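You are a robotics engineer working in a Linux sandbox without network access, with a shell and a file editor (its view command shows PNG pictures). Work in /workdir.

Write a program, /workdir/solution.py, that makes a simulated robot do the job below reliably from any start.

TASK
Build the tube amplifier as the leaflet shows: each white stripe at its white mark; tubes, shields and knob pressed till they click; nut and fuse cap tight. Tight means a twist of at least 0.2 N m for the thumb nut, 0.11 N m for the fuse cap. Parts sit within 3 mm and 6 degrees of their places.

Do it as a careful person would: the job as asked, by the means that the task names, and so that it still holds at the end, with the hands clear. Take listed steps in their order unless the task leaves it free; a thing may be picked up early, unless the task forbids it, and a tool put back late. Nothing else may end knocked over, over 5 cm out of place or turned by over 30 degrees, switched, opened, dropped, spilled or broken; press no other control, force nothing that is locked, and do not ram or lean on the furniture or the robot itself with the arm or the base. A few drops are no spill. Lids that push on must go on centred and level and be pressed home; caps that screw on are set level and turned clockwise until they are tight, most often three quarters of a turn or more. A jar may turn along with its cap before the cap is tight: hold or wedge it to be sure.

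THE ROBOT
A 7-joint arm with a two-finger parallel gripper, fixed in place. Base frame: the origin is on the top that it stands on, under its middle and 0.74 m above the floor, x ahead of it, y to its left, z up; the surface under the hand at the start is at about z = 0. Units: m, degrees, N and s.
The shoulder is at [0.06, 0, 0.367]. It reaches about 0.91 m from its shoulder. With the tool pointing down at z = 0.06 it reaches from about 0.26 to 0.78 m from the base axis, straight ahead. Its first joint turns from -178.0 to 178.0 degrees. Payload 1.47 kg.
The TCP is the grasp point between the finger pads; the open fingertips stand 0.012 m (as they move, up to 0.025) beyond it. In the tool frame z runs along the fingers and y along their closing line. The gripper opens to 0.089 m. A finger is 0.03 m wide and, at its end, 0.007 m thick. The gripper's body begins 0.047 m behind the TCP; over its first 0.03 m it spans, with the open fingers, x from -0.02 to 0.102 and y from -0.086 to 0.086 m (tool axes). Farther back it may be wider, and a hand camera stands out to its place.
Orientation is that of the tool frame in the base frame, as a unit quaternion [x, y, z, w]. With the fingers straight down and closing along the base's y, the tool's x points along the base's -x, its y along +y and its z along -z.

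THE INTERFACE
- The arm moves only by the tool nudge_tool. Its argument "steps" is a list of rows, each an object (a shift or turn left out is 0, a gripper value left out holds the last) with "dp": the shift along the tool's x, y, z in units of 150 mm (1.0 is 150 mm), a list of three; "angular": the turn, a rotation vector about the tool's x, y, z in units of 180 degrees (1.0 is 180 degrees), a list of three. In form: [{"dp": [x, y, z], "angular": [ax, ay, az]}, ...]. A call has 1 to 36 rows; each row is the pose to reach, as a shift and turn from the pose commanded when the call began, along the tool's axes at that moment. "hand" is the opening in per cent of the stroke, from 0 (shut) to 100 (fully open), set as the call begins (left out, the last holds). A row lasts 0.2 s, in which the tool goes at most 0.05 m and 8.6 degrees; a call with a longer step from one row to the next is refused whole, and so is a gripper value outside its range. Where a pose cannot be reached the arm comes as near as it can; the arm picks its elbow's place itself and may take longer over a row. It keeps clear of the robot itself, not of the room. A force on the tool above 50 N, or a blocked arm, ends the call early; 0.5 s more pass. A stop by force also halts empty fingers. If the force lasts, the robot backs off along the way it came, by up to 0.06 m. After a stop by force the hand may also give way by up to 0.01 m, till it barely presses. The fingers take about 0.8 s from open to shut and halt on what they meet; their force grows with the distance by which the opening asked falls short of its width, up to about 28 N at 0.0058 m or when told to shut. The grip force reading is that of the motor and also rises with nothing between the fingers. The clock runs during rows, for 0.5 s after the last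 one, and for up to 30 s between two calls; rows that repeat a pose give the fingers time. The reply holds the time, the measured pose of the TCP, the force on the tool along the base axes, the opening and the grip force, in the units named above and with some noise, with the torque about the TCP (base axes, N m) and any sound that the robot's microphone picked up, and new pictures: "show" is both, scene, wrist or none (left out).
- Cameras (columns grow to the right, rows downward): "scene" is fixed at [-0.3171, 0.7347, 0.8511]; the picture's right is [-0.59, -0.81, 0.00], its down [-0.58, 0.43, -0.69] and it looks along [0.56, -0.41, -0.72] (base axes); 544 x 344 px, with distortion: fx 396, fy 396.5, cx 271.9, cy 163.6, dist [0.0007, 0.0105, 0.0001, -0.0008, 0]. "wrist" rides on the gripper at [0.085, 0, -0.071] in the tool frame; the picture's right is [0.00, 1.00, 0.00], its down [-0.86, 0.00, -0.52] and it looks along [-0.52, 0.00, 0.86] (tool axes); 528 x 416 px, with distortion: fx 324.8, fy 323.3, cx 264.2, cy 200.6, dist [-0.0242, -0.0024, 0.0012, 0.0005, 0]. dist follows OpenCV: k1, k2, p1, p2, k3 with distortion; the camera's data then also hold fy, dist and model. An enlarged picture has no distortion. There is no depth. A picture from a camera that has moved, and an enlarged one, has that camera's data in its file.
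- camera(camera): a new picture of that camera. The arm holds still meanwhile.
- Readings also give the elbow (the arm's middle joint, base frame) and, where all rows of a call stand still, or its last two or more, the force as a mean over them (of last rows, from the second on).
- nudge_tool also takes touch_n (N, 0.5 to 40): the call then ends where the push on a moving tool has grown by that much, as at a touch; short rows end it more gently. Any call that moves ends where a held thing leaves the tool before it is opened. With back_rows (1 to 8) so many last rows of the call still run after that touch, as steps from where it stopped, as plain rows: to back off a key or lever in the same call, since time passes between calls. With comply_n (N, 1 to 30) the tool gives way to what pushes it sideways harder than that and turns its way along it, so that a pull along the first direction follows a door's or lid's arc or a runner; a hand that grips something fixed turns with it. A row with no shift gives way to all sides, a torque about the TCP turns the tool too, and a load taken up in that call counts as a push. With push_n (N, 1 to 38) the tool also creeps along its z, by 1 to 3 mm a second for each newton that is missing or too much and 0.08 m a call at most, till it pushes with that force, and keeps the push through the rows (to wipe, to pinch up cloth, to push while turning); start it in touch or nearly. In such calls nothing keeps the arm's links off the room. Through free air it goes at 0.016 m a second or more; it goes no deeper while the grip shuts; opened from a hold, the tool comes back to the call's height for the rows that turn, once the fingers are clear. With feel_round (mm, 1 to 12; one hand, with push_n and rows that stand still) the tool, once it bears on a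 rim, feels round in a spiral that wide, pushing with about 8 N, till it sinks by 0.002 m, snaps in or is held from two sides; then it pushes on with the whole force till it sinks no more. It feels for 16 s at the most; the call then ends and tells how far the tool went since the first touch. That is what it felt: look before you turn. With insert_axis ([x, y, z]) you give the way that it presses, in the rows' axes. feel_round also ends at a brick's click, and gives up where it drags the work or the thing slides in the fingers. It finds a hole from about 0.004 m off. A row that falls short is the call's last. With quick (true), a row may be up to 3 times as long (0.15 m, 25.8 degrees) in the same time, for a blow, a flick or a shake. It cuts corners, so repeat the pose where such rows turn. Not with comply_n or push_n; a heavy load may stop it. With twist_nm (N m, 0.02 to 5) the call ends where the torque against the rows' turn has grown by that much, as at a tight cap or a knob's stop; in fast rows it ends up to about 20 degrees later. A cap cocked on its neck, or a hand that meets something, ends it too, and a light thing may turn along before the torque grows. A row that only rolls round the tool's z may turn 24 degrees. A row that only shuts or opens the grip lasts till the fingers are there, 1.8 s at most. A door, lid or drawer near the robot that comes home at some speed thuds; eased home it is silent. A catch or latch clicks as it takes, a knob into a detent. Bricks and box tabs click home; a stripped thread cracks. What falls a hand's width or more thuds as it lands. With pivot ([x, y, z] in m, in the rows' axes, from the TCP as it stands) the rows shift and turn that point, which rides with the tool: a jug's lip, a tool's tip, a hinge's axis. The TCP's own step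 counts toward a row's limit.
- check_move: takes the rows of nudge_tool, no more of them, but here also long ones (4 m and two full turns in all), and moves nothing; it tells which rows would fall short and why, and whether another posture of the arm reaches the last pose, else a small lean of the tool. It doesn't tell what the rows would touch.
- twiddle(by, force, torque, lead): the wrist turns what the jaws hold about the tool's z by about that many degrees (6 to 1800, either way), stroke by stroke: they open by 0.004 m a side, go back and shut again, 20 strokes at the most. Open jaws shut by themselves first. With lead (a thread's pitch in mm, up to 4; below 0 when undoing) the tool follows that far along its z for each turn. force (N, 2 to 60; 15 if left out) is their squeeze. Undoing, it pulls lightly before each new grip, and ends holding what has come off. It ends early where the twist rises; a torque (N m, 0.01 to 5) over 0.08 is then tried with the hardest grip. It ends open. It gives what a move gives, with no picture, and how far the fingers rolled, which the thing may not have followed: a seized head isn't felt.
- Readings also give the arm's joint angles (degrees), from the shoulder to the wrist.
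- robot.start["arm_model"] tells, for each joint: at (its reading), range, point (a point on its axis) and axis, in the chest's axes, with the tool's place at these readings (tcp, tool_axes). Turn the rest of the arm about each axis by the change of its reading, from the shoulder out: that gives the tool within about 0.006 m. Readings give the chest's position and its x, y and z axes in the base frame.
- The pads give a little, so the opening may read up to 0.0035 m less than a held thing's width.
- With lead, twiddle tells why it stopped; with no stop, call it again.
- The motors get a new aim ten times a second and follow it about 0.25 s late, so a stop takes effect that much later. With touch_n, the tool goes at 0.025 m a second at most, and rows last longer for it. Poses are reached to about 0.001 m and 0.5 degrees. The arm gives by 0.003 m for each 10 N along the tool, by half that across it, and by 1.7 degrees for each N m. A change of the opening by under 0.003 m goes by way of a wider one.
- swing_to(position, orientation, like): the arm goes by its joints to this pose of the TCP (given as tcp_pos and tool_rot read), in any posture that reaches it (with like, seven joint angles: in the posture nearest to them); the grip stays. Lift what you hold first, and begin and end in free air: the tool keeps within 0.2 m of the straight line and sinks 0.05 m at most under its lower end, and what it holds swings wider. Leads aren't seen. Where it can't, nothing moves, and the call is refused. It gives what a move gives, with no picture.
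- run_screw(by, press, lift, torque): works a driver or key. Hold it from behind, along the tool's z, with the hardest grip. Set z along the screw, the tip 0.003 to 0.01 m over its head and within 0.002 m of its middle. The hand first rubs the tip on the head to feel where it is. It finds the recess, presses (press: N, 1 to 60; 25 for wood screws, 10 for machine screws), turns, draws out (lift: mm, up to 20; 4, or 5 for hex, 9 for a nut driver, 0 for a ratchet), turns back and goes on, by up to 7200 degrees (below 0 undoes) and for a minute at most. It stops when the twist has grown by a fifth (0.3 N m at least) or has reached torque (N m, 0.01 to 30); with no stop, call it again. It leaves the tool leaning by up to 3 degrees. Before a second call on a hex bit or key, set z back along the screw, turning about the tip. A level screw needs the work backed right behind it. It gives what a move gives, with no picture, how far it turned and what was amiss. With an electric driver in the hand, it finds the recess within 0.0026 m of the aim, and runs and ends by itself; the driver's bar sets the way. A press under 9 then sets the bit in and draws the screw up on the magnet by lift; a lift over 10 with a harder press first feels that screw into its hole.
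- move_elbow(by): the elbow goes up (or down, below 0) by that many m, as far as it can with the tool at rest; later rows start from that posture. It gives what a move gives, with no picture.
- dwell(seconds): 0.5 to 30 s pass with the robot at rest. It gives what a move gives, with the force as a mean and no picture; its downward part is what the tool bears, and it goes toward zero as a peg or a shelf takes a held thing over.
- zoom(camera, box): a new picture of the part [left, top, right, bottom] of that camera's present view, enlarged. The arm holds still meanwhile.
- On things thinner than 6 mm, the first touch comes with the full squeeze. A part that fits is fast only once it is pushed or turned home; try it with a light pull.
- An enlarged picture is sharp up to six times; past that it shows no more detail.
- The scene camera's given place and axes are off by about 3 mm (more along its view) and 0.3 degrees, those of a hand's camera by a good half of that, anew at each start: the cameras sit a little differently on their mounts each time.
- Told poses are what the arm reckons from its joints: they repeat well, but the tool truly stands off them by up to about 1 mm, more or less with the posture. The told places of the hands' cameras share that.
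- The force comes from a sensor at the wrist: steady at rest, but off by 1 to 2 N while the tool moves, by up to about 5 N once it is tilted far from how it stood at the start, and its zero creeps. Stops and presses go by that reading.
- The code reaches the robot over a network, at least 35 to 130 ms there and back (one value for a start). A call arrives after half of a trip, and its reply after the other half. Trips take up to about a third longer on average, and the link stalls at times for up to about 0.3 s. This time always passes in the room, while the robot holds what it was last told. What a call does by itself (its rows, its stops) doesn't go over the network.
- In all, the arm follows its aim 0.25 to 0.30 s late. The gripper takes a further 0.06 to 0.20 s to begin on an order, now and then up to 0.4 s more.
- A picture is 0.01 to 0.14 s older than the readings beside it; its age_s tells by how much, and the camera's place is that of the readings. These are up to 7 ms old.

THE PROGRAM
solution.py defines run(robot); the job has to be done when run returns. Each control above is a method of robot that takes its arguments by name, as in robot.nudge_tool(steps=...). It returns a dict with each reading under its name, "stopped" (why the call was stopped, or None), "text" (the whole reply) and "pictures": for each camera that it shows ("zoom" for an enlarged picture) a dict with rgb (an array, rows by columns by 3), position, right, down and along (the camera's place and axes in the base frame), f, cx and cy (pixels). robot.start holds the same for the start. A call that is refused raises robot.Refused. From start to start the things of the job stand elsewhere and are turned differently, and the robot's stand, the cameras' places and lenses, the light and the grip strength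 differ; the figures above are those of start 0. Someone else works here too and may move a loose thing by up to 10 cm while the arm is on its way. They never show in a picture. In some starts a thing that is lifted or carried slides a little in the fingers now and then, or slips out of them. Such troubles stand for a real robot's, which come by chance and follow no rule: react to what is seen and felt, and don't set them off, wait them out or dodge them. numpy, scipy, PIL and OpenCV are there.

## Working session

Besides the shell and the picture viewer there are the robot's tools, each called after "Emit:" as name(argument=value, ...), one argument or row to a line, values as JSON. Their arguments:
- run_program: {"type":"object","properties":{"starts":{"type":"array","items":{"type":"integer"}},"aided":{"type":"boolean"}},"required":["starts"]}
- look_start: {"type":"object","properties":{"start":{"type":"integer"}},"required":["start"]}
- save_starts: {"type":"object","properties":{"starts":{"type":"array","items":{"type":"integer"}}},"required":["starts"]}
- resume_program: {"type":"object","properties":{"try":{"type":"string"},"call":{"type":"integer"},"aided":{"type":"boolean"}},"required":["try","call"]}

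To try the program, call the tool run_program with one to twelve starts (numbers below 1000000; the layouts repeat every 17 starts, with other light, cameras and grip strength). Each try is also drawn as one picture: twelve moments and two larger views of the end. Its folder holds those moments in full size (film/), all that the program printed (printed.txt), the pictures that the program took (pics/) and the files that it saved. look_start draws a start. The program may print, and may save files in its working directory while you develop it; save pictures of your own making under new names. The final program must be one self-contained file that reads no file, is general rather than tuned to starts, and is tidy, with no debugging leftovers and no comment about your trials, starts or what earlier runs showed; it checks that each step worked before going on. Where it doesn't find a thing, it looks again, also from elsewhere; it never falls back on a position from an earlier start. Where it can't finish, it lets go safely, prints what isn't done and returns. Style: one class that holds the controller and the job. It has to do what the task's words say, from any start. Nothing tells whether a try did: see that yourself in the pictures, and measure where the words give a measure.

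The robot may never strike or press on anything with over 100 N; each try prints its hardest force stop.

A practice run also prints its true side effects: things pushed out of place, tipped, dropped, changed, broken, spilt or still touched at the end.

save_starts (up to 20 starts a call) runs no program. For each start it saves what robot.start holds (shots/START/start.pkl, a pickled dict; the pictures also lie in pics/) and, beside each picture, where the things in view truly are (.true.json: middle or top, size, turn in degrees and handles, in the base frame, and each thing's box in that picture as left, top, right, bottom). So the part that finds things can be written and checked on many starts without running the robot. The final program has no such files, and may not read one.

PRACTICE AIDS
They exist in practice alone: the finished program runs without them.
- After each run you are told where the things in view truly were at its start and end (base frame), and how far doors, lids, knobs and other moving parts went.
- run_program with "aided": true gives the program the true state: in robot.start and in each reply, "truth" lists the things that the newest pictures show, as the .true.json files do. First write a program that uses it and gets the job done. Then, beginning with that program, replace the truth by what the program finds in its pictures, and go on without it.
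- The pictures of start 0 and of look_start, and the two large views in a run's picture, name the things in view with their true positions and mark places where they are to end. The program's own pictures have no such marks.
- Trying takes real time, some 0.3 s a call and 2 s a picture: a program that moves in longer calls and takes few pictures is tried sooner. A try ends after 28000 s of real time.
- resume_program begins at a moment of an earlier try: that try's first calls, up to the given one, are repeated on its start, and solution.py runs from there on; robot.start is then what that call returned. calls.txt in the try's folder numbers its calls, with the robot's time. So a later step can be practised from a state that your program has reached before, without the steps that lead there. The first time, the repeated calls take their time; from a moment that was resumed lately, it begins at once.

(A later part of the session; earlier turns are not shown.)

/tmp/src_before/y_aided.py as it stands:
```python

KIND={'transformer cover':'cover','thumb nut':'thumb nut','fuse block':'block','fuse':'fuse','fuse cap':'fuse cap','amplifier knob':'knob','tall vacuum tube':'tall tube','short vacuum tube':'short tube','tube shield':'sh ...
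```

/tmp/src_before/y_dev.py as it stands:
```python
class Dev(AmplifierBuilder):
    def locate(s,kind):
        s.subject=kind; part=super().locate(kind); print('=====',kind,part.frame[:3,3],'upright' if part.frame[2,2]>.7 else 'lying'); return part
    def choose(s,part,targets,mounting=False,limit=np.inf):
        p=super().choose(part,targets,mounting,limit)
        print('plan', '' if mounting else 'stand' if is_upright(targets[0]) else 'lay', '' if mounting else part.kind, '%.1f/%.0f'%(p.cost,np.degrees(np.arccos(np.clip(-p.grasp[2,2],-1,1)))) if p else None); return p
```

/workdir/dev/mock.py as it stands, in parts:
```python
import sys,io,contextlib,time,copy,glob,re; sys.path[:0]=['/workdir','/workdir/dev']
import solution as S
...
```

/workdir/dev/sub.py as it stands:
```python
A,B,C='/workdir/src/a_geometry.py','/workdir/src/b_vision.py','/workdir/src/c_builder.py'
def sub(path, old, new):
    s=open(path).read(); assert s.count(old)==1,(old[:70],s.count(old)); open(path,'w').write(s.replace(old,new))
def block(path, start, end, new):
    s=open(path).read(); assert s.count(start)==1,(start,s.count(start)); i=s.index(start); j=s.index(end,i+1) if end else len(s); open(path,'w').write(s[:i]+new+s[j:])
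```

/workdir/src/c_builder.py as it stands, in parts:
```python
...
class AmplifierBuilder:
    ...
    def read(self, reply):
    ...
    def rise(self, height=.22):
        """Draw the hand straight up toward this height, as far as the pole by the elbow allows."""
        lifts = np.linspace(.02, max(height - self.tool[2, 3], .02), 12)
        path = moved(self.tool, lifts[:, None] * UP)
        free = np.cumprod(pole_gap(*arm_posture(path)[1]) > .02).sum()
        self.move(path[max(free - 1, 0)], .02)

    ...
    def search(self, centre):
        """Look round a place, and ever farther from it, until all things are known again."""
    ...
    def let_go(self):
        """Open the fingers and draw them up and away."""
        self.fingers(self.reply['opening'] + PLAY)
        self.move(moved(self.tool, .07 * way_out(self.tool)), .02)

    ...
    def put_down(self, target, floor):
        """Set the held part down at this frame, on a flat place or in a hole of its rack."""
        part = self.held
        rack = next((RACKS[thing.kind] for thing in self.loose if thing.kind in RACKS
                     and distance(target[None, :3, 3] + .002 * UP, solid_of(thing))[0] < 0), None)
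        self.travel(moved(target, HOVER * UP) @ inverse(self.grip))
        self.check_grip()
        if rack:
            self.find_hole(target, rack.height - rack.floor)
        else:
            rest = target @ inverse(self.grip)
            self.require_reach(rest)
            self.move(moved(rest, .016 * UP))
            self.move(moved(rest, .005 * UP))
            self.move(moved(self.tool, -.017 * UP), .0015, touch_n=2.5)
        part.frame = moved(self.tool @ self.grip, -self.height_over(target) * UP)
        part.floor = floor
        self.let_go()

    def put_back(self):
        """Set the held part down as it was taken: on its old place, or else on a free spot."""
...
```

```bash
cd /workdir; ls runs/034_start152/pics | grep png | tr '\n' ' ' | cut -c1-1500; echo; awk '{print $1,$2,$4}' runs/034_start152/calls.txt | grep -nE "zoom|camera" | awk '{print NR":"$2}' | tr '\n' ' '; echo; awk '{print $1,$2,$4}' runs/034_start159/calls.txt | sed -n 60,135p | tr '\n' ';'; cat dev/mont.py
```

```text
000_scene.png 000_wrist.png 001_scene.png 005_wrist.png 006_scene.png 011_zoom.png 012_wrist.png 016_zoom.png 017_wrist.png 020_zoom.png 021_wrist.png 025_wrist.png 028_wrist.png 032_wrist.png 038_wrist.png 042_wrist.png 046_wrist.png 051_wrist.png 055_wrist.png 059_wrist.png 064_wrist.png 067_wrist.png 070_wrist.png 072_wrist.png 074_wrist.png 079_zoom.png 084_zoom.png 091_zoom.png 101_zoom.png 102_wrist.png 112_wrist.png 113_zoom.png 117_zoom.png 121_zoom.png 125_zoom.png 135_zoom.png 136_wrist.png 232_wrist.png 233_zoom.png 238_zoom.png 242_zoom.png 246_zoom.png 257_zoom.png 258_wrist.png 266_wrist.png 267_zoom.png 271_zoom.png 275_zoom.png 279_zoom.png 287_zoom.png 288_wrist.png 292_zoom.png 293_wrist.png 296_zoom.png 297_wrist.png 300_wrist.png 304_wrist.png 309_wrist.png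 311_wrist.png 313_zoom.png 317_zoom.png 324_zoom.png 334_zoom.png 335_wrist.png 392_wrist.png 393_zoom.png 397_zoom.png 401_zoom.png 407_zoom.png 418_zoom.png 427_zoom.png 431_zoom.png 436_zoom.png 447_zoom.png 455_zoom.png 459_zoom.png 464_zoom.png 474_zoom.png 475_wrist.png 483_wrist.png 484_zoom.png 489_zoom.png 492_zoom.png 496_zoom.png 507_zoom.png 518_zoom.png 521_zoom.png 524_zoom.png 527_zoom.png 531_zoom.png 540_zoom.png 541_wrist.png 550_wrist.png 551_zoom.png 555_zoom.png 558_zoom.png 560_zoom.png 563_zoom.png 568_zoom.png 577_zoom.png 587_zoom.png 590_zoom.png 595_zoom.png 606_zoom.png 614_zoom.png 618_zoom.png 624_zoom.png 636_zoom.png 645_zoom.png 648_zoom.png 653_zoom.png 662_zoom.png 663

1:0.1 2:5.9 3:6.0 4:13.6 5:13.6 6:17.2 7:17.3 8:21.2 9:21.3 10:23.9 11:27.2 12:29.9 13:37.6 14:41.8 15:44.2 16:51.7 17:55.9 18:60.5 19:65.5 20:69.0 21:71.2 22:72.1 23:74.8 24:109.4 25:117.3 26:123.5 27:134.8 28:134.9 29:145.3 30:145.4 31:149.4 32:155.4 33:157.5 34:171.1 35:171.2 36:310.1 37:310.2 38:319.8 39:326.1 40:327.9 41:339.3 42:339.4 43:349.2 44:349.4 45:354.3 46:357.2 47:360.2 48:374.6 49:374.7 50:378.4 51:378.4 52:382.4 53:382.4 54:389.2 55:396.4 56:401.7 57:403.4 58:407.3 59:416.8 60:429.4 61:443.5 62:443.7 63:525.9 64:526.0 65:531.8 66:539.0 67:552.4 68:567.2 69:576.9 70:581.2 71:585.6 72:599.4 73:607.7 74:611.5 75:617.2 76:629.1 77:629.3 78:638.4 79:638.9 80:643.7 81:648.7 82:651.6 83:667.4 84:679.5 85:683.8 86:688.0 87:694.0 88:696.5 89:710.3 90:710.5 91:719.4 92:719.5 93:724.2 94:730.2 95:733.6 96:737.9 97:743.6 98:753.3 99:765.0 100:769.9 101:776.6 102:795.5 103:804.1 104:814.5 105:819.8 106:837.0 107:848.1 108:851.9 109:857.5 110:868.8 111:869.0 112:880.3 113:880.4 114:884.1 115:890.4 116:896.9 117:908.9 118:909.1 119:918.2 120:918.4 121:923.1 122:929.0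 123:933.4 124:938.0 125:944.7 126:956.8 127:957.0 128:972.5 129:972.7 130:974.8 131:980.8 132:984.6 133:995.5 134:995.6 135:1007.0 136:1007.4 137:1009.5 138:1013.5 139:1015.9 140:1028.1 141:1028.2 142:1039.7 143:1040.1 
60 72.7 nudge_tool;61 72.8 camera;62 73.6 nudge_tool;63 75.8 swing_to;64 76.5 nudge_tool;65 76.6 camera;66 105.6 nudge_tool;67 105.6 check_move;68 106.6 nudge_tool;69 109.5 nudge_tool;70 111.2 nudge_tool;71 114.7 nudge_tool;72 115.5 nudge_tool;73 116.8 nudge_tool;74 118.2 nudge_tool;75 119.5 nudge_tool;76 122.2 swing_to;77 122.3 zoom;78 122.3 camera;79 123.2 nudge_tool;80 126.0 swing_to;81 126.0 zoom;82 126.0 camera;83 126.9 nudge_tool;84 129.9 swing_to;85 130.0 zoom;86 130.0 camera;87 131.9 nudge_tool;88 133.9 swing_to;89 135.2 nudge_tool;90 135.3 zoom;91 136.8 nudge_tool;92 142.5 swing_to;93 143.6 nudge_tool;94 143.7 zoom;95 144.3 check_move;96 144.4 check_move;97 145.9 nudge_tool;98 151.2 swing_to;99 152.2 nudge_tool;100 152.2 zoom;101 152.4 check_move;102 153.3 nudge_tool;103 155.7 nudge_tool;104 157.4 nudge_tool;105 159.1 nudge_tool;106 160.2 nudge_tool;107 161.1 nudge_tool;108 164.3 swing_to;109 164.4 zoom;110 164.5 camera;111 164.7 check_move;112 165.6 nudge_tool;113 166.6 nudge_tool;114 167.9 nudge_tool;115 175.5 nudge_tool;116 180.8 nudge_tool;117 193.9 nudge_tool;118 195.6 nudge_tool;119 196.4 nudge_tool;120 196.5 zoom;121 196.7 camera;122 196.8 check_move;123 197.8 nudge_tool;124 198.7 nudge_tool;125 200.1 nudge_tool;126 221.7 nudge_tool;127 223.2 nudge_tool;128 224.6 nudge_tool;129 225.9 nudge_tool;130 226.0 camera;131 226.1 zoom;132 227.0 nudge_tool;133 229.5 swing_to;134 230.5 nudge_tool;135 230.5 zoom;import cv2,glob,sys,numpy as np,os
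GAM=float(os.environ.get("G",1))
def mont(fs,out='/workdir/pics/a.png',cols=3,scale=1.0,labels=None):
    ims=[cv2.imread(f) if isinstance(f,str) else np.ascontiguousarray(f) for f in fs]
    H=max(i.shape[0] for i in ims);W=max(i.shape[1] for i in ims)
    o=[]
    for k,(f,i) in enumerate(zip(fs,ims)):
        i=cv2.copyMakeBorder(i,0,H-i.shape[0],0,W-i.shape[1],0)
        if GAM!=1: i=(255*(i/255.)**GAM).astype(np.uint8)
        if scale!=1: i=cv2.resize(i,None,fx=scale,fy=scale,interpolation=cv2.INTER_AREA)
        t=labels[k] if labels else (os.path.basename(f)[:-4] if isinstance(f,str) else '')
        cv2.putText(i,str(t),(3,14),0,0.45,(0,255,255),1); o.append(i)
    while len(o)%cols:o.append(o[0]*0)
    cv2.imwrite(out,np.vstack([np.hstack(o[i:i+cols]) for i in range(0,len(o),cols)]))
if __name__=='__main__':
    run=glob.glob('/workdir/runs/%s*'%sys.argv[1])[0]
    ids=[]
    for t in sys.argv[2].split(','):
        if '-' in t: a,b=t.split('-'); ids+=range(int(a),int(b)+1)
        else: ids.append(int(t))
    fs=[f for i in ids for f in sorted(glob.glob(run+'/pics/%03d_*.png'%i))]
    mont(fs,cols=int(sys.argv[3]) if len(sys.argv)>3 else 3,scale=float(sys.argv[4]) if len(sys.argv)>4 else 1)
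```

```bash
cd /workdir; G=.7 python3 dev/mont.py 034_start152 233,267,271,275,279,287,288,293,313,317,324,393 4 .6; ls runs/034_start159/pics | grep png | sed -n 25,50p | tr '\n' ' '
```

```text
077_wrist.png 092_zoom.png 093_wrist.png 097_zoom.png 098_wrist.png 101_zoom.png 102_wrist.png 107_zoom.png 112_zoom.png 119_zoom.png 129_zoom.png 130_wrist.png 142_zoom.png 143_wrist.png 153_wrist.png 154_zoom.png 158_zoom.png 163_zoom.png 169_zoom.png 179_zoom.png 180_wrist.png 243_wrist.png 244_zoom.png 248_zoom.png 252_zoom.png 259_zoom.png 
```

View /workdir/pics/a.png

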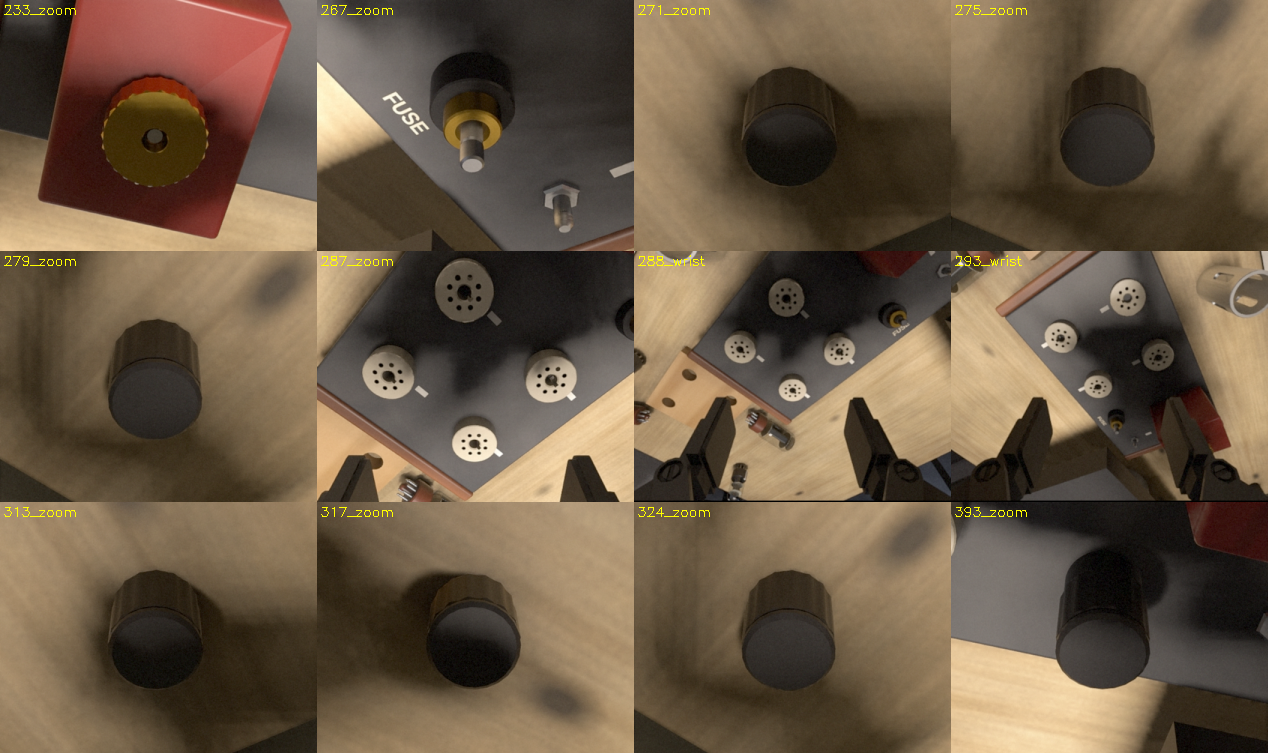

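```bash
cd /workdir; G=.7 python3 dev/mont.py 034_start159 107,112,119,129,130,142,143,154 4 .6; awk '{print $1,$2,$4}' runs/034_start152/calls.txt | sed -n '/357.2/,/374.7/p' | tr '\n' ';'
```

```text
240 357.2 swing_to;241 357.2 zoom;242 358.7 check_move;243 358.7 check_move;244 360.2 nudge_tool;245 360.2 zoom;246 360.4 check_move;247 361.6 nudge_tool;248 363.1 nudge_tool;249 365.5 nudge_tool;250 367.7 nudge_tool;251 373.8 swing_to;252 374.6 nudge_tool;253 374.6 zoom;254 374.7 camera;
```

View /workdir/pics/a.png

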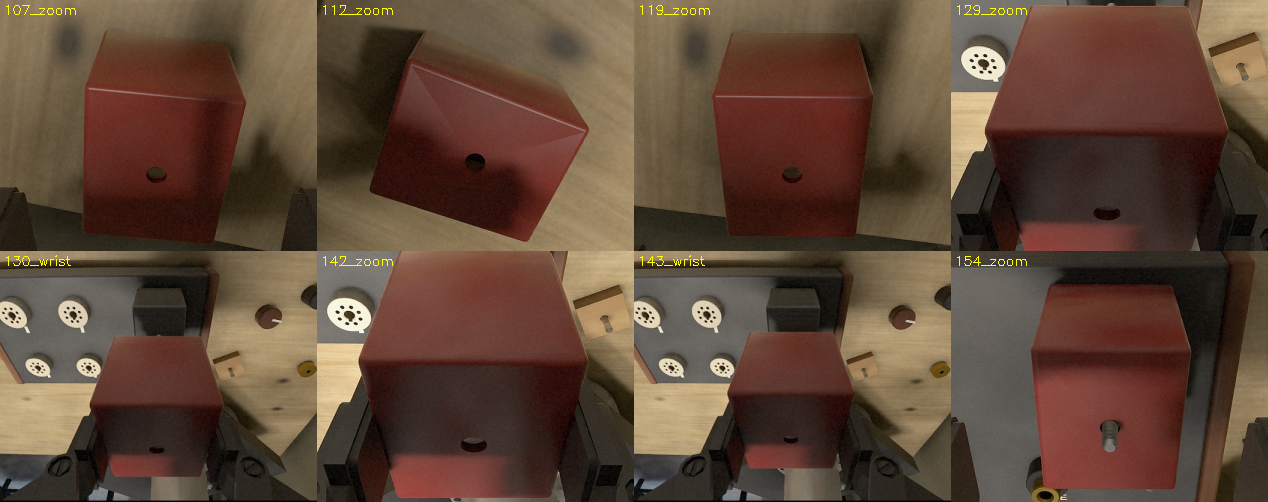

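```bash
cd /workdir; python3 - <<'E'
import sys; sys.path[:0]=['/workdir/dev']
from sub import *
sub(C,"""                self.let_go()
        self.rise()
""","""                self.let_go()
        self.rise(.3)
""")
E
dev/mk.sh y_aided.py y_dev.py z_log.py
```

```text
2170 /workdir/solution.py
```

Emit:
run_program(
  starts=[152,159,160,161,162,163,164,151],
  aided=true,
)

```text
start 152: the program ran to its end; ended at 1025 s after 710 calls; force stops 0; side effects: none; picture: runs/035_start152/film.png
truly, at the start (base frame, m): amplifier chassis middle [0.217, 0.295, 0.06], turned -89.0 degrees; transformer cover middle [0.299, 0.029, 0.029], turned -179.0 degrees; tall vacuum tube middle [0.329, 0.642, 0.018], turned -56.0 degrees; tall vacuum tube middle [0.122, 0.495, 0.017], turned -90.0 degrees; short vacuum tube middle [0.353, 0.533, 0.037], turned -141.0 degrees; short vacuum tube middle [0.082, 0.638, 0.037], turned -27.0 degrees; tube shield middle [0.349, 0.605, 0.039], turned 171.0 degrees; tube shield middle [0.354, 0.335, 0.039], turned 114.0 degrees; thumb nut middle [0.356, -0.063, 0.007], turned 67.0 degrees; fuse cap middle [0.326, -0.165, 0.013], turned 138.0 degrees; amplifier knob middle [0.199, -0.1, 0.009], turned 15.0 degrees; leaflet middle [0.506, 0.237, 0.133], turned -90.0 degrees; tube holder middle [0.245, 0.525, 0.009], turned -88.0 degrees
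truly, at the end (base frame, m): amplifier chassis middle [0.217, 0.295, 0.06], turned -90.0 degrees; transformer cover middle [0.253, 0.213, 0.079], turned -89.0 degrees; tall vacuum tube middle [0.258, 0.383, 0.102], turned -90.0 degrees; tall vacuum tube middle [0.258, 0.311, 0.102], turned -91.0 degrees; short vacuum tube middle [0.18, 0.382, 0.088], turned -88.0 degrees; short vacuum tube middle [0.18, 0.31, 0.088], turned -89.0 degrees; tube shield middle [0.18, 0.31, 0.089], turned -108.0 degrees; tube shield middle [0.18, 0.382, 0.089], turned 115.0 degrees; thumb nut middle [0.253, 0.213, 0.115], turned 170.0 degrees; fuse cap middle [0.171, 0.248, 0.075], turned 77.0 degrees; amplifier knob middle [0.171, 0.19, 0.062], turned -90.0 degrees; tube holder middle [0.245, 0.525, 0.009], turned -88.0 degrees; leaflet middle [0.506, 0.237, 0.133], turned -90.0 degrees
thumb nut: the fingers did not close on it
All done.
cpu 92 MB 441 calls 710 pics 139 robot time 1025.2

start 159: the program ran to its end; ended at 758 s after 479 calls; force stops 0; side effects: none; picture: runs/035_start159/film.png
truly, at the start (base frame, m): amplifier chassis middle [0.295, -0.067, 0.06], turned -144.0 degrees; transformer cover middle [0.169, -0.446, 0.029], turned -36.0 degrees; tall vacuum tube middle [0.574, 0.093, 0.017], turned 137.0 degrees; tall vacuum tube middle [0.431, 0.189, 0.056], turned -146.0 degrees; short vacuum tube middle [0.598, 0.029, 0.037], turned 80.0 degrees; short vacuum tube middle [0.472, 0.246, 0.042], turned -136.0 degrees; tube shield middle [0.703, 0.053, 0.039], turned -45.0 degrees; tube shield middle [0.643, 0.172, 0.039], turned -42.0 degrees; fuse cap middle [0.135, -0.321, 0.013], turned 5.0 degrees; amplifier knob middle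 [0.15, -0.262, 0.009], turned 125.0 degrees; tube holder middle [0.48, 0.197, 0.009], turned -126.0 degrees; leaflet middle [0.477, -0.216, 0.133], turned -133.0 degrees
truly, at the end (base frame, m): amplifier chassis middle [0.304, -0.079, 0.06], turned -136.0 degrees; transformer cover middle [0.27, -0.162, 0.079], turned -136.0 degrees; fuse middle [0.109, -0.171, 0.016], turned -109.0 degrees; tall vacuum tube middle [0.574, 0.093, 0.017], turned 137.0 degrees; tall vacuum tube middle [0.431, 0.189, 0.056], turned -146.0 degrees; short vacuum tube middle [0.598, 0.029, 0.037], turned 80.0 degrees; short vacuum tube middle [0.472, 0.246, 0.042], turned -136.0 degrees; tube shield middle [0.703, 0.053, 0.039], turned -45.0 degrees; tube shield middle [0.643, 0.172, 0.039], turned -42.0 degrees; thumb nut middle [0.27, -0.162, 0.12], turned 7.0 degrees; fuse cap middle [0.135, -0.321, 0.013], turned 5.0 degrees; amplifier knob middle [0.15, -0.262, 0.009], turned 125.0 degrees; leaflet middle [0.477, -0.216, 0.133], turned -133.0 degrees; fuse block middle [0.109, -0.171, 0.007], turned -109.0 degrees
thumb nut: it does not catch the thread
thumb nut: it slipped out of the fingers
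Not done: thumb nut, fuse, fuse cap, knob, tall tube, tall tube, short tube, short tube, shield, shield
cpu 209 MB 409 calls 479 pics 141 robot time 757.7

start 160: the program ran to its end; ended at 830 s after 566 calls; force stops 0; side effects: none; picture: runs/035_start160/film.png
truly, at the start (base frame, m): amplifier chassis middle [0.27, 0.06, 0.06], turned -90.0 degrees; transformer cover middle [0.384, -0.17, 0.029], turned 167.0 degrees; tall vacuum tube middle [0.387, 0.323, 0.056], turned -75.0 degrees; tall vacuum tube middle [0.209, 0.283, 0.017], turned 6.0 degrees; short vacuum tube middle [0.388, 0.253, 0.042], turned -65.0 degrees; short vacuum tube middle [0.078, 0.478, 0.037], turned 68.0 degrees; tube shield middle [0.232, 0.387, 0.039], turned -169.0 degrees; tube shield middle [0.147, 0.36, 0.039], turned 57.0 degrees; fuse cap middle [0.429, -0.084, 0.013], turned 139.0 degrees; amplifier knob middle [0.374, -0.336, 0.009], turned -159.0 degrees; tube holder middle [0.352, 0.288, 0.009], turned -90.0 degrees; leaflet middle [0.559, 0.08, 0.133], turned -90.0 degrees
truly, at the end (base frame, m): amplifier chassis middle [0.279, 0.062, 0.06], turned -85.0 degrees; transformer cover middle [0.322, -0.017, 0.079], turned -85.0 degrees; tall vacuum tube middle [0.32, 0.081, 0.102], turned -84.0 degrees; tall vacuum tube middle [0.313, 0.153, 0.102], turned -85.0 degrees; short vacuum tube middle [0.236, 0.146, 0.088], turned -87.0 degrees; short vacuum tube middle [0.242, 0.075, 0.088], turned -85.0 degrees; tube shield middle [0.242, 0.075, 0.089], turned 145.0 degrees; tube shield middle [0.236, 0.146, 0.089], turned 23.0 degrees; thumb nut middle [0.322, -0.017, 0.115], turned -163.0 degrees; fuse cap middle [0.237, 0.012,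 0.075], turned -88.0 degrees; amplifier knob middle [0.242, -0.046, 0.062], turned -85.0 degrees; tube holder middle [0.353, 0.288, 0.009], turned -90.0 degrees; leaflet middle [0.559, 0.08, 0.133], turned -90.0 degrees; fuse block middle [0.266, -0.17, 0.007], turned -71.0 degrees
All done.
cpu 69 MB 454 calls 566 pics 111 robot time 829.6

start 161: the program ran to its end; ended at 886 s after 527 calls; force stops 0; side effects: none; picture: runs/035_start161/film.png
truly, at the start (base frame, m): amplifier chassis middle [0.284, -0.035, 0.06], turned -130.0 degrees; transformer cover middle [0.24, -0.452, 0.029], turned -60.0 degrees; tall vacuum tube middle [0.6, 0.258, 0.017], turned -81.0 degrees; tall vacuum tube middle [0.4, 0.127, 0.017], turned 29.0 degrees; short vacuum tube middle [0.593, 0.013, 0.037], turned -10.0 degrees; short vacuum tube middle [0.461, 0.235, 0.015], turned 65.0 degrees; tube shield middle [0.489, -0.042, 0.039], turned 151.0 degrees; tube shield middle [0.707, 0.011, 0.039], turned 115.0 degrees; fuse cap middle [0.335, -0.172, 0.013], turned -76.0 degrees; amplifier knob middle [0.225, -0.318, 0.009], turned -61.0 degrees; tube holder middle [0.544, 0.127, 0.009], turned -133.0 degrees
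truly, at the end (base frame, m): amplifier chassis middle [0.283, -0.035, 0.06], turned -130.0 degrees; transformer cover middle [0.258, -0.12, 0.079], turned -130.0 degrees; tall vacuum tube middle [0.6, 0.258, 0.017], turned -81.0 degrees; tall vacuum tube middle [0.4, 0.127, 0.017], turned 29.0 degrees; short vacuum tube middle [0.593, 0.013, 0.037], turned -10.0 degrees; short vacuum tube middle [0.461, 0.235, 0.015], turned 65.0 degrees; tube shield middle [0.489, -0.042, 0.039], turned 151.0 degrees; tube shield middle [0.707, 0.011, 0.039], turned 115.0 degrees; thumb nut middle [0.257, -0.121, 0.121], turned 88.0 degrees; fuse cap middle [0.335, -0.172, 0.013], turned -76.0 degrees; amplifier knob middle [0.225, -0.318, 0.009], turned -61.0 degrees
cover: it slipped out of the fingers
thumb nut: it does not catch the thread
thumb nut: it slipped out of the fingers
Not done: thumb nut, fuse, fuse cap, knob, tall tube, tall tube, short tube, short tube, shield, shield
cpu 327 MB 442 calls 527 pics 153 robot time 886.2

start 162: the program ran to its end; ended at 1042 s after 688 calls; force stops 0; side effects: none; picture: runs/035_start162/film.png
truly, at the start (base frame, m): amplifier chassis middle [0.24, -0.116, 0.06], turned -130.0 degrees; transformer cover middle [0.11, -0.368, 0.029], turned 25.0 degrees; tall vacuum tube middle [0.597, -0.112, 0.017], turned -26.0 degrees; tall vacuum tube middle [0.431, 0.069, 0.056], turned 174.0 degrees; short vacuum tube middle [0.45, -0.106, 0.037], turned -30.0 degrees; short vacuum tube middle [0.498, 0.085, 0.042], turned -176.0 degrees; tube shield middle [0.249, 0.113, 0.039], turned 114.0 degrees; tube shield middle [0.57, 0.154, 0.039], turned 163.0 degrees; thumb nut middle [0.249, -0.293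, 0.007], turned 77.0 degrees; fuse cap middle [0.084, -0.246, 0.013], turned 97.0 degrees; tube holder middle [0.473, 0.043, 0.009], turned -166.0 degrees
truly, at the end (base frame, m): amplifier chassis middle [0.249, -0.121, 0.06], turned -124.0 degrees; transformer cover middle [0.232, -0.21, 0.079], turned 56.0 degrees; tall vacuum tube middle [0.333, -0.072, 0.102], turned -124.0 degrees; tall vacuum tube middle [0.292, -0.132, 0.102], turned -126.0 degrees; short vacuum tube middle [0.268, -0.028, 0.088], turned -123.0 degrees; short vacuum tube middle [0.228, -0.088, 0.088], turned -125.0 degrees; tube shield middle [0.268, -0.028, 0.089], turned 80.0 degrees; tube shield middle [0.228, -0.088, 0.089], turned 149.0 degrees; thumb nut middle [0.232, -0.209, 0.115], turned 20.0 degrees; fuse cap middle [0.185, -0.133, 0.075], turned 145.0 degrees; amplifier knob middle [0.152, -0.181, 0.062], turned -124.0 degrees; tube holder middle [0.473, 0.043, 0.009], turned -166.0 degrees; leaflet middle [0.432, -0.342, 0.133], turned -136.0 degrees
All done.
cpu 78 MB 456 calls 688 pics 125 robot time 1041.6

start 163: the program ran to its end; ended at 1051 s after 732 calls; force stops 0; side effects: none; picture: runs/035_start163/film.png
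truly, at the start (base frame, m): amplifier chassis middle [0.027, -0.238, 0.06], turned 172.0 degrees; transformer cover middle [-0.237, -0.376, 0.029], turned 7.0 degrees; tall vacuum tube middle [0.345, -0.364, 0.056], turned -164.0 degrees; tall vacuum tube middle [0.31, -0.119, 0.017], turned -101.0 degrees; short vacuum tube middle [0.21, -0.328, 0.015], turned 146.0 degrees; short vacuum tube middle [0.459, -0.114, 0.037], turned -85.0 degrees; tube shield middle [0.465, -0.291, 0.039], turned 49.0 degrees; tube shield middle [0.392, -0.485, 0.039], turned -83.0 degrees; thumb nut middle [0.004, -0.407, 0.007], turned 76.0 degrees; fuse cap middle [-0.277, -0.246, 0.013], turned 90.0 degrees; amplifier knob middle [-0.083, -0.407, 0.009], turned -120.0 degrees; leaflet middle [0.113, -0.557, 0.133], turned -179.0 degrees; tube holder middle [0.309, -0.33, 0.009], turned -179.0 degrees
truly, at the end (base frame, m): amplifier chassis middle [0.027, -0.237, 0.06], turned 172.0 degrees; transformer cover middle [-0.059, -0.262, 0.079], turned 172.0 degrees; tall vacuum tube middle [0.037, -0.281, 0.102], turned 173.0 degrees; tall vacuum tube middle [0.109, -0.291, 0.102], turned 172.0 degrees; short vacuum tube middle [0.119, -0.213, 0.088], turned 173.0 degrees; short vacuum tube middle [0.048, -0.204, 0.088], turned 172.0 degrees; tube shield middle [0.048, -0.204, 0.089], turned -39.0 degrees; tube shield middle [0.119, -0.213, 0.089], turned -170.0 degrees; thumb nut middle [-0.059, -0.262, 0.115], turned 80.0 degrees; fuse cap middle [-0.012, -0.185, 0.075], turned 138.0 degrees; amplifier knob middle [-0.07, -0.177, 0.062], turned 170.0 degrees; tube holder middle [0.31, -0.33, 0.009], turned -179.0 degrees; leaflet middle [0.113, -0.557, 0.133], turned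 -179.0 degrees; fuse block middle [-0.242, -0.183, 0.007], turned -151.0 degrees
thumb nut: it slipped out of the fingers
thumb nut: it slipped out of the fingers
All done.
cpu 86 MB 457 calls 732 pics 147 robot time 1050.8

start 164: the program ran to its end; ended at 816 s after 574 calls; force stops 0; side effects: none; picture: runs/035_start164/film.png
truly, at the start (base frame, m): amplifier chassis middle [0.239, 0.187, 0.06], turned -94.0 degrees; transformer cover middle [0.392, 0.024, 0.029], turned 58.0 degrees; tall vacuum tube middle [0.34, 0.551, 0.056], turned -60.0 degrees; tall vacuum tube middle [0.155, 0.485, 0.017], turned -60.0 degrees; short vacuum tube middle [0.336, 0.379, 0.037], turned -153.0 degrees; short vacuum tube middle [0.183, 0.59, 0.037], turned 78.0 degrees; tube shield middle [0.456, 0.483, 0.039], turned -134.0 degrees; tube shield middle [0.091, 0.662, 0.039], turned -43.0 degrees; thumb nut middle [0.382, -0.07, 0.007], turned -158.0 degrees; fuse cap middle [0.463, -0.09, 0.013], turned 11.0 degrees; amplifier knob middle [0.261, -0.174, 0.009], turned 134.0 degrees; leaflet middle [0.556, 0.2, 0.133], turned -90.0 degrees; tube holder middle [0.315, 0.508, 0.009], turned -75.0 degrees; fuse block middle [0.29, -0.04, 0.007], turned -111.0 degrees
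truly, at the end (base frame, m): amplifier chassis middle [0.239, 0.187, 0.06], turned -94.0 degrees; transformer cover middle [0.27, 0.102, 0.079], turned 86.0 degrees; tall vacuum tube middle [0.282, 0.2, 0.102], turned -93.0 degrees; tall vacuum tube middle [0.287, 0.272, 0.102], turned -95.0 degrees; short vacuum tube middle [0.209, 0.277, 0.088], turned -93.0 degrees; short vacuum tube middle [0.204, 0.205, 0.088], turned -93.0 degrees; tube shield middle [0.209, 0.277, 0.089], turned -98.0 degrees; tube shield middle [0.204, 0.205, 0.089], turned 64.0 degrees; thumb nut middle [0.269, 0.102, 0.115], turned 175.0 degrees; fuse cap middle [0.19, 0.144, 0.075], turned 96.0 degrees; amplifier knob middle [0.186, 0.086, 0.062], turned -93.0 degrees; tube holder middle [0.315, 0.509, 0.009], turned -74.0 degrees; leaflet middle [0.556, 0.2, 0.133], turned -90.0 degrees; fuse block middle [0.29, -0.04, 0.007], turned -111.0 degrees
All done.
cpu 67 MB 459 calls 574 pics 108 robot time 816.3

start 151: the program ran to its end; ended at 1053 s after 756 calls; force stops 0; side effects: none; picture: runs/035_start151/film.png
truly, at the start (base frame, m): amplifier chassis middle [0.292, 0.134, 0.06], turned -23.0 degrees; transformer cover middle [0.342, -0.189, 0.029], turned -23.0 degrees; fuse middle [0.482, -0.005, 0.016], turned -30.0 degrees; tall vacuum tube middle [0.105, 0.525, 0.017], turned 136.0 degrees; tall vacuum tube middle [0.092, 0.278, 0.017], turned -7.0 degrees; short vacuum tube middle [0.126, 0.374, 0.037], turned 35.0 degrees; short vacuum tube middle [0.13, 0.463, 0.037], turned 101.0 degrees; tube shield middle [-0.057, 0.411, 0.039], turned -62.0 degrees; tube shield middle [-0.006, 0.47, 0.039], turned 142.0 degrees; thumb nut middle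 [0.544, -0.051, 0.007], turned -43.0 degrees; fuse cap middle [0.52, 0.049, 0.013], turned 8.0 degrees; leaflet middle [0.474, 0.312, 0.133], turned -46.0 degrees
truly, at the end (base frame, m): amplifier chassis middle [0.287, 0.128, 0.06], turned -26.0 degrees; transformer cover middle [0.377, 0.124, 0.079], turned -26.0 degrees; tall vacuum tube middle [0.291, 0.173, 0.102], turned -26.0 degrees; tall vacuum tube middle [0.226, 0.204, 0.102], turned -25.0 degrees; short vacuum tube middle [0.192, 0.134, 0.088], turned -26.0 degrees; short vacuum tube middle [0.257, 0.102, 0.088], turned -27.0 degrees; tube shield middle [0.257, 0.102, 0.089], turned -49.0 degrees; tube shield middle [0.192, 0.134, 0.089], turned 145.0 degrees; thumb nut middle [0.377, 0.124, 0.115], turned 102.0 degrees; fuse cap middle [0.308, 0.066, 0.075], turned 152.0 degrees; amplifier knob middle [0.36, 0.041, 0.062], turned -26.0 degrees; leaflet middle [0.474, 0.312, 0.133], turned -46.0 degrees; tube holder middle [-0.016, 0.249, 0.009], turned -9.0 degrees
cover: the fingers did not close on it
All done.
cpu 76 MB 428 calls 756 pics 135 robot time 1052.5
```

```bash
cd /workdir; n=$(grep -n "===== thumb nut" runs/035_start159/log.txt | head -1 | cut -d: -f1); sed -n "$n,+62p" runs/035_start159/log.txt | cut -c1-250
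```

```text
===== thumb nut [ 0.0071 -0.2682  0.    ] upright
130 choose/has_posture/ask check ['every row is in reach']
131 choose/has_posture/ask check ['would fall short: row 1 (row 1: joint 7 at its end (1 is at the shoulder); short by 0.144 m and 58.0 degrees; another posture of the arm reaches the last pose)']
plan   5.3/8
132 take/travel 3 {'hand': 43.82} t210 p 106.7 -209.8 118.5 F 0.7 -0.2 0.3 Mz 0.02 o39.1 q -78 -12 -2 170 7 33 154 
133 take/travel/swing 0  t213 p 114.9 -240.8 118.5 F 0.7 -0.6 0.2 Mz 0.0 o39.1 q -74 -8 -3 167 -3 29 -4 
134 take/travel 3  t215 p 10.4 -281.8 118.6 F 1.0 -0.5 0.5 Mz 0.0 o39.1 q -83 -2 -16 160 -8 29 -21 
135 take/check_place zoom
check_place thumb nut [0.654  0.7143] like 0.80 moved [-0.2 -0.7  0. ] axis [0. 0. 1.]
136 require_reach/can_follow/ask check ['every row is in reach']
137 take/grasp 3  t216 p 9.7 -273.7 55.6 F 0.5 -0.1 0.3 Mz 0.01 o39.1 q -89 13 -10 160 -6 14 -23 
138 take/grasp 6 {'touch_n': 5} t218 p 7.3 -270.9 30.0 F 0.6 -0.5 0.5 Mz 0.0 o39.1 q -89 20 -10 160 -5 8 -23 
139 take/grasp/fingers 1 {'hand': 0.0} t219 p 7.3 -270.8 30.1 F 0.8 -0.2 0.5 Mz 0.01 o27.9 q -89 20 -10 160 -5 8 -23 
140 take/lift 5  t221 p 7.1 -270.2 63.5 F 0.5 0.1 0.1 Mz 0.01 o27.9 q -87 11 -12 162 -7 15 -22 
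141 take/lift 2  t222 p 8.1 -270.3 120.1 F 0.9 -0.3 -0.5 Mz 0.0 o27.9 q -86 -4 -14 162 -11 29 -20 
142 mount/travel 3  t223 p 8.1 -270.4 209.4 F 0.7 -0.5 0.1 Mz -0.01 o27.9 q -88 -23 -11 159 -10 51 -20 
143 mount/travel/swing 0  t224 p 278.2 -163.3 209.4 F 0.8 -0.3 0.0 Mz 0.0 o27.9 q -34 -24 1 160 -6 50 -35 
144 mount/check_grip zoom
check_grip thumb nut [-0.5  0.   0. ] [ 0. -0.  0.]
145 mount camera
check_chassis 0.48 [-0.2  0.2] 0.08
146 require_reach/can_follow/ask check ['every row is in reach']
147 mount/approach 2  t226 p 277.8 -163.4 164.4 F 0.5 -0.1 -0.1 Mz 0.0 o27.9 q -35 -16 1 163 -8 39 -33 
148 mount/approach 1 {'touch_n': 6} t227 p 279.0 -164.3 156.3 F 0.6 -0.4 0.0 Mz -0.01 o27.9 q -35 -14 1 163 -8 37 -32 
149 press_home/lower/lower 11 {'touch_n': 4} t229 p 278.4 -163.2 147.7 F 0.4 -0.6 0.5 Mz -0.02 o27.9 q -35 -12 1 163 -9 35 -32 ['stopped in row 7: the force on the tool changed by as much a']
height thumb nut 9.7 False [ 0.  -0.3]
150 mount/press_home/press_home 3 {'push_n': 8, 'feel_round': 3} t233 p 277.9 -163.7 143.8 F 0.2 -0.7 0.8 Mz -0.02 o27.6 q -35 -11 1 163 -9 34 -32 ['the tool went since the first touch: [-0.0002, -0.0002, -0.0032]', 'stopped in row 3: it sank and bea
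height thumb nut 5.8 False [ 0.7 -0.6]
151 free_turn/can_follow/ask check ['every row is in reach']
152 free_turn/can_follow/ask check ['every row is in reach']
153 mount/screw/roll 22 {'comply_n': 2, 'twist_nm': 0.27} t238 p 272.7 -164.2 143.3 F 2.2 -0.6 -3.5 Mz -0.01 o27.6 q -49 -18 15 173 28 20 114 
154 mount/screw/resists_a_pull 1  t239 p 272.7 -164.2 143.3 F 2.2 -1.2 -6.4 Mz -0.03 o27.6 q -49 -18 15 173 28 20 114 
155 mount/screw/resists_a_pull 1  t240 p 272.7 -164.2 143.3 F 1.6 -1.1 -6.4 Mz -0.02 o27.6 q -49 -18 15 173 28 20 114 
thumb nut: it does not catch the thread
156 recover/rise 3  t241 p 275.5 -165.6 177.3 F 0.8 -0.1 0.4 Mz 0.0 o0.0 q -51 -28 15 172 24 30 117 ['stopped in row 3: the held thing left the tool; the commande']
thumb nut: it slipped out of the fingers
157 recover/rise 2  t242 p 275.1 -165.1 196.4 F 0.9 -0.3 0.2 Mz -0.01 o0.0 q -52 -34 15 172 23 36 118 
158 chassis_views/look_at/travel 10 {'hand': 78.65} t245 p 344.1 -46.2 184.1 F 0.7 -0.3 0.7 Mz 0.0 o69.9 q -34 -23 28 164 16 38 99 
159 recover/chassis_views zoom
160 recover/chassis_views camera
161 chassis_views/look_at/travel 2 {'hand': 78.65} t246 p 343.4 -46.1 223.8 F 0.9 -0.1 0.4 Mz -0.02 o69.9 q -33 -30 25 161 16 48 98 
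162 look_at/travel/swing 0  t248 p 344.7 -44.1 224.2 F 0.8 -0.4 0.5 Mz 0.0 o69.9 q -9 -28 0 161 0 46 6 
163 chassis_views/look_at/travel 2  t249 p 345.7 -43.4 183.7 F 0.8 -0.3 0.4 Mz 0.01 o69.9 q -9 -20 0 164 0 36 6 
164 recover/chassis_views zoom
165 recover/chassis_views camera
166 chassis_views/look_at/travel 2 {'hand': 78.65} t251 p 345.6 -43.3 223.7 F 0.8 -0.4 0.4 Mz -0.01 o69.9 q -9 -28 0 161 0 46 6 
167 look_at/travel/swing 0  t254 p 341.9 -44.1 223.6 F 0.7 -0.4 0.2 Mz -0.01 o69.9 q -8 -28 0 162 0 46 -114 
168 chassis_views/look_at/travel 1  t255 p 342.3 -42.6 184.8 F 0.6 0.0 0.6 Mz -0.01 o69.9 q -8 -21 -1 164 0 37 -113 
169 recover/chassis_views zoom
170 recover/chassis_views camera
check_chassis 0.85 [ 1.6 -2.7] -1.34
171 sweep/look_at/travel 1 {'hand': 78.65} t256 p 342.2 -43.0 216.6 F 0.8 -0.3 0.1 Mz -0.02 o69.9 q -8 -27 -1 162 -1 45 -113 
172 look_at/travel/swing 0  t258 p 314.5 -139.6 216.8 F 0.8 -0.3 0.4 Mz -0.02 o69.9 q -28 -26 0 162 0 44 -43 
173 recover/search/sweep camera
174 sweep/look_at/travel 2 {'hand': 78.65} t259 p 302.6 -92.0 231.4 F 0.8 -0.5 0.5 Mz 0.0 o69.9 q -24 -24 2 156 3 61 -40 
175 recover/search/sweep camera
176 sweep/look_at/travel 1 {'hand': 78.65} t260 p 303.2 -91.8 247.5 F 1.0 -1.0 0.2 Mz -0.02 o69.9 q -24 -26 2 154 3 64 -40 
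177 look_at/travel/swing 0  t263 p 176.9 -183.7 247.3 F 1.0 -0.8 0.7 Mz 0.01 o69.9 q -55 -23 0 152 -2 75 -144 
178 recover/search/sweep camera
179 sweep/look_at/travel 1 {'hand': 78.65} t264 p 176.8 -183.5 255.7 F 0.8 -0.8 0.3 Mz 0.01 o69.9 q -55 -24 0 151 -2 77 -144 
180 look_at/travel/swing 0  t270 p 276.3 -151.1 255.5 F 0.6 -0.9 0.5 Mz -0.01 o69.9 q -38 -26 2 152 2 66 142 
181 recover/search/sweep camera
182 sweep/look_at/travel 1 {'hand': 78.65} t271 p 276.3 -151.1 255.5 F 0.6 -0.7 0.4 Mz -0.01 o69.9 q -38 -26 2 152 2 66 142 
```

```bash
cd /workdir; n=$(grep -n "===== thumb nut" runs/035_start161/log.txt | head -1 | cut -d: -f1); sed -n "$((n+14)),+42p" runs/035_start161/log.txt | cut -c1-250
```

```text
226 mount/travel 3  t323 p 195.9 -227.4 210.4 F 0.3 0.2 -0.2 Mz 0.01 o27.9 q -58 -16 -2 153 0 60 1 
227 mount/travel/swing 0  t325 p 263.9 -120.9 210.0 F -0.1 0.2 -0.6 Mz 0.0 o27.9 q -25 -24 0 159 -8 60 -21 
228 mount/check_grip zoom
check_grip thumb nut [-0.5  0.   0. ] [ 0. -0.  0.]
229 mount camera
check_chassis 0.45 [-1.  -0.7] 0.43
230 require_reach/can_follow/ask check ['every row is in reach']
231 mount/approach 2  t326 p 264.3 -122.8 166.9 F 0.3 0.1 -0.6 Mz -0.01 o27.9 q -26 -16 0 162 -9 49 -19 
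232 mount/approach 1 {'touch_n': 6} t327 p 264.5 -121.9 157.2 F 0.0 0.3 -0.4 Mz 0.01 o27.9 q -25 -14 0 162 -10 47 -19 
233 press_home/lower/lower 10 {'touch_n': 4} t329 p 264.3 -121.5 148.4 F -0.2 0.4 0.4 Mz -0.01 o27.9 q -26 -12 0 163 -10 45 -18 ['stopped in row 6: the force on the tool changed by as much a']
height thumb nut 9.1 False [-0.2 -0.2]
234 mount/press_home/press_home 3 {'push_n': 8, 'feel_round': 3} t334 p 264.1 -120.7 144.6 F 0.6 0.1 0.0 Mz 0.01 o27.9 q -25 -12 0 163 -11 43 -16 ['the tool went since the first touch: [0.0004, 0.0003, -0.0006]', 'stopped in row 3: it sank and bears 
height thumb nut 5.3 False [-0.4 -0.6]
235 free_turn/can_follow/ask check ['every row is in reach']
236 free_turn/can_follow/ask check ['every row is in reach']
237 mount/screw/roll 15 {'comply_n': 2, 'twist_nm': 0.27} t338 p 256.8 -125.6 144.4 F 0.1 -0.6 -3.1 Mz 0.0 o27.6 q -37 -20 -5 172 25 35 57 
238 mount/screw/resists_a_pull 1  t338 p 256.9 -125.6 144.4 F -1.6 -1.4 -5.8 Mz -0.03 o27.6 q -37 -20 -5 172 24 35 57 
239 mount/screw/resists_a_pull 1  t339 p 256.9 -125.6 144.4 F -1.6 -1.6 -5.8 Mz -0.03 o27.6 q -37 -20 -5 172 24 35 57 
thumb nut: it does not catch the thread
240 recover/rise 2  t340 p 257.9 -126.0 176.0 F 0.5 0.2 0.2 Mz 0.01 o0.0 q -40 -29 -4 171 20 43 62 ['stopped in row 2: the held thing left the tool; the commande']
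thumb nut: it slipped out of the fingers
241 recover/rise 2  t341 p 257.1 -125.7 195.7 F 0.5 0.3 0.0 Mz 0.0 o0.0 q -42 -33 -3 170 18 49 64 
242 chassis_views/look_at/travel 2 {'hand': 78.65} t343 p 320.1 -165.6 195.4 F 0.2 0.6 0.3 Mz -0.02 o70.5 q -38 -15 -3 157 22 44 63 
243 look_at/travel/swing 0  t344 p 370.7 -1.0 195.6 F 0.1 0.0 0.0 Mz -0.01 o70.5 q -1 -9 1 149 0 52 105 
244 chassis_views/look_at/travel 2  t346 p 300.9 -1.4 180.9 F 0.0 0.1 -0.3 Mz 0.0 o70.5 q -2 -21 1 163 0 50 104 
245 recover/chassis_views zoom
246 recover/chassis_views camera
247 chassis_views/look_at/travel 1 {'hand': 78.65} t347 p 300.9 -1.5 204.9 F 0.3 0.2 0.0 Mz -0.01 o70.5 q -2 -25 1 161 1 56 104 
248 look_at/travel/swing 0  t350 p 307.8 3.9 203.4 F 0.0 0.2 -0.3 Mz 0.0 o70.5 q 2 -23 -1 160 0 55 1 
249 recover/chassis_views zoom
250 recover/chassis_views camera
251 chassis_views/look_at/travel 1 {'hand': 78.65} t350 p 308.0 3.9 203.4 F 0.0 0.3 0.1 Mz 0.01 o70.5 q 2 -23 -1 160 0 55 1 
252 look_at/travel/swing 0  t353 p 299.7 6.7 203.4 F 0.3 0.3 0.0 Mz 0.0 o70.5 q 3 -25 -2 161 -1 56 -103 
253 chassis_views/look_at/travel 1  t354 p 299.9 6.7 182.0 F 0.0 0.0 0.3 Mz -0.01 o70.5 q 3 -21 -2 163 -1 50 -103 
254 recover/chassis_views zoom
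255 recover/chassis_views camera
check_chassis 0.82 [-0.1 -1. ] -0.57
256 sweep/look_at/travel 2 {'hand': 78.65} t356 p 300.4 6.6 233.6 F 0.0 0.2 0.0 Mz 0.0 o70.5 q 4 -29 -2 158 -1 63 -103 
257 look_at/travel/swing 0  t358 p 306.0 -53.2 233.1 F 0.1 0.5 0.1 Mz 0.0 o70.5 q -14 -26 0 157 2 62 -30 
258 recover/search/sweep camera
259 sweep/look_at/travel 6 {'hand': 78.65} t360 p 259.3 -151.6 237.2 F 0.0 0.2 0.3 Mz 0.0 o70.5 q -32 -27 -6 156 -2 63 -6 
260 recover/search/sweep camera
261 sweep/look_at/travel 1 {'hand': 78.65} t361 p 259.3 -151.2 237.0 F 0.2 0.3 0.1 Mz 0.01 o70.5 q -32 -27 -6 156 -2 63 -6 
```

```bash
cd /workdir; cat > dev/t13.py <<'E'
import glob,re
for f in sorted(glob.glob('/workdir/runs/03*/log.txt')):
    L=open(f).read().split('\n'); i=0; out=[]
    def val(l):
        m=re.search(r' p (\S+) (\S+) (\S+) F (\S+) (\S+) (\S+)',l); return float(m[3]),float(m[6])
    while i<len(L):
        if 'resists_a_pull' in L[i]:
            free=[l for l in L[:i] if 'approach' in l and ' F ' in l][-1]
            h=[l for l in L[:i] if l.startswith('height')][-1].split()
            b=val(L[i-1]); a=val(L[i])
            out.append('%s h%s free %.1f before %.1f after %.1f dz %.1f%s'%(h[2],h[3],val(free)[1],b[1],a[1],a[0]-b[0],' NO' if 'catch' in L[i+2] else '')); i+=2
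        else: i+=1
    print(f.split('/')[3],' | '.join(out))
E
python3 dev/t13.py
```

```text
Traceback (most recent call last):
  File "/workdir/dev/t13.py", line 8, in <module>
    free=[l for l in L[:i] if 'approach' in l and ' F ' in l][-1]
         ~~~~~~~~~~~~~~~~~~~~~~~~~~~~~~~~~~~~~~~~~~~~~~~~~~~~^^^^
IndexError: list index out of range
```

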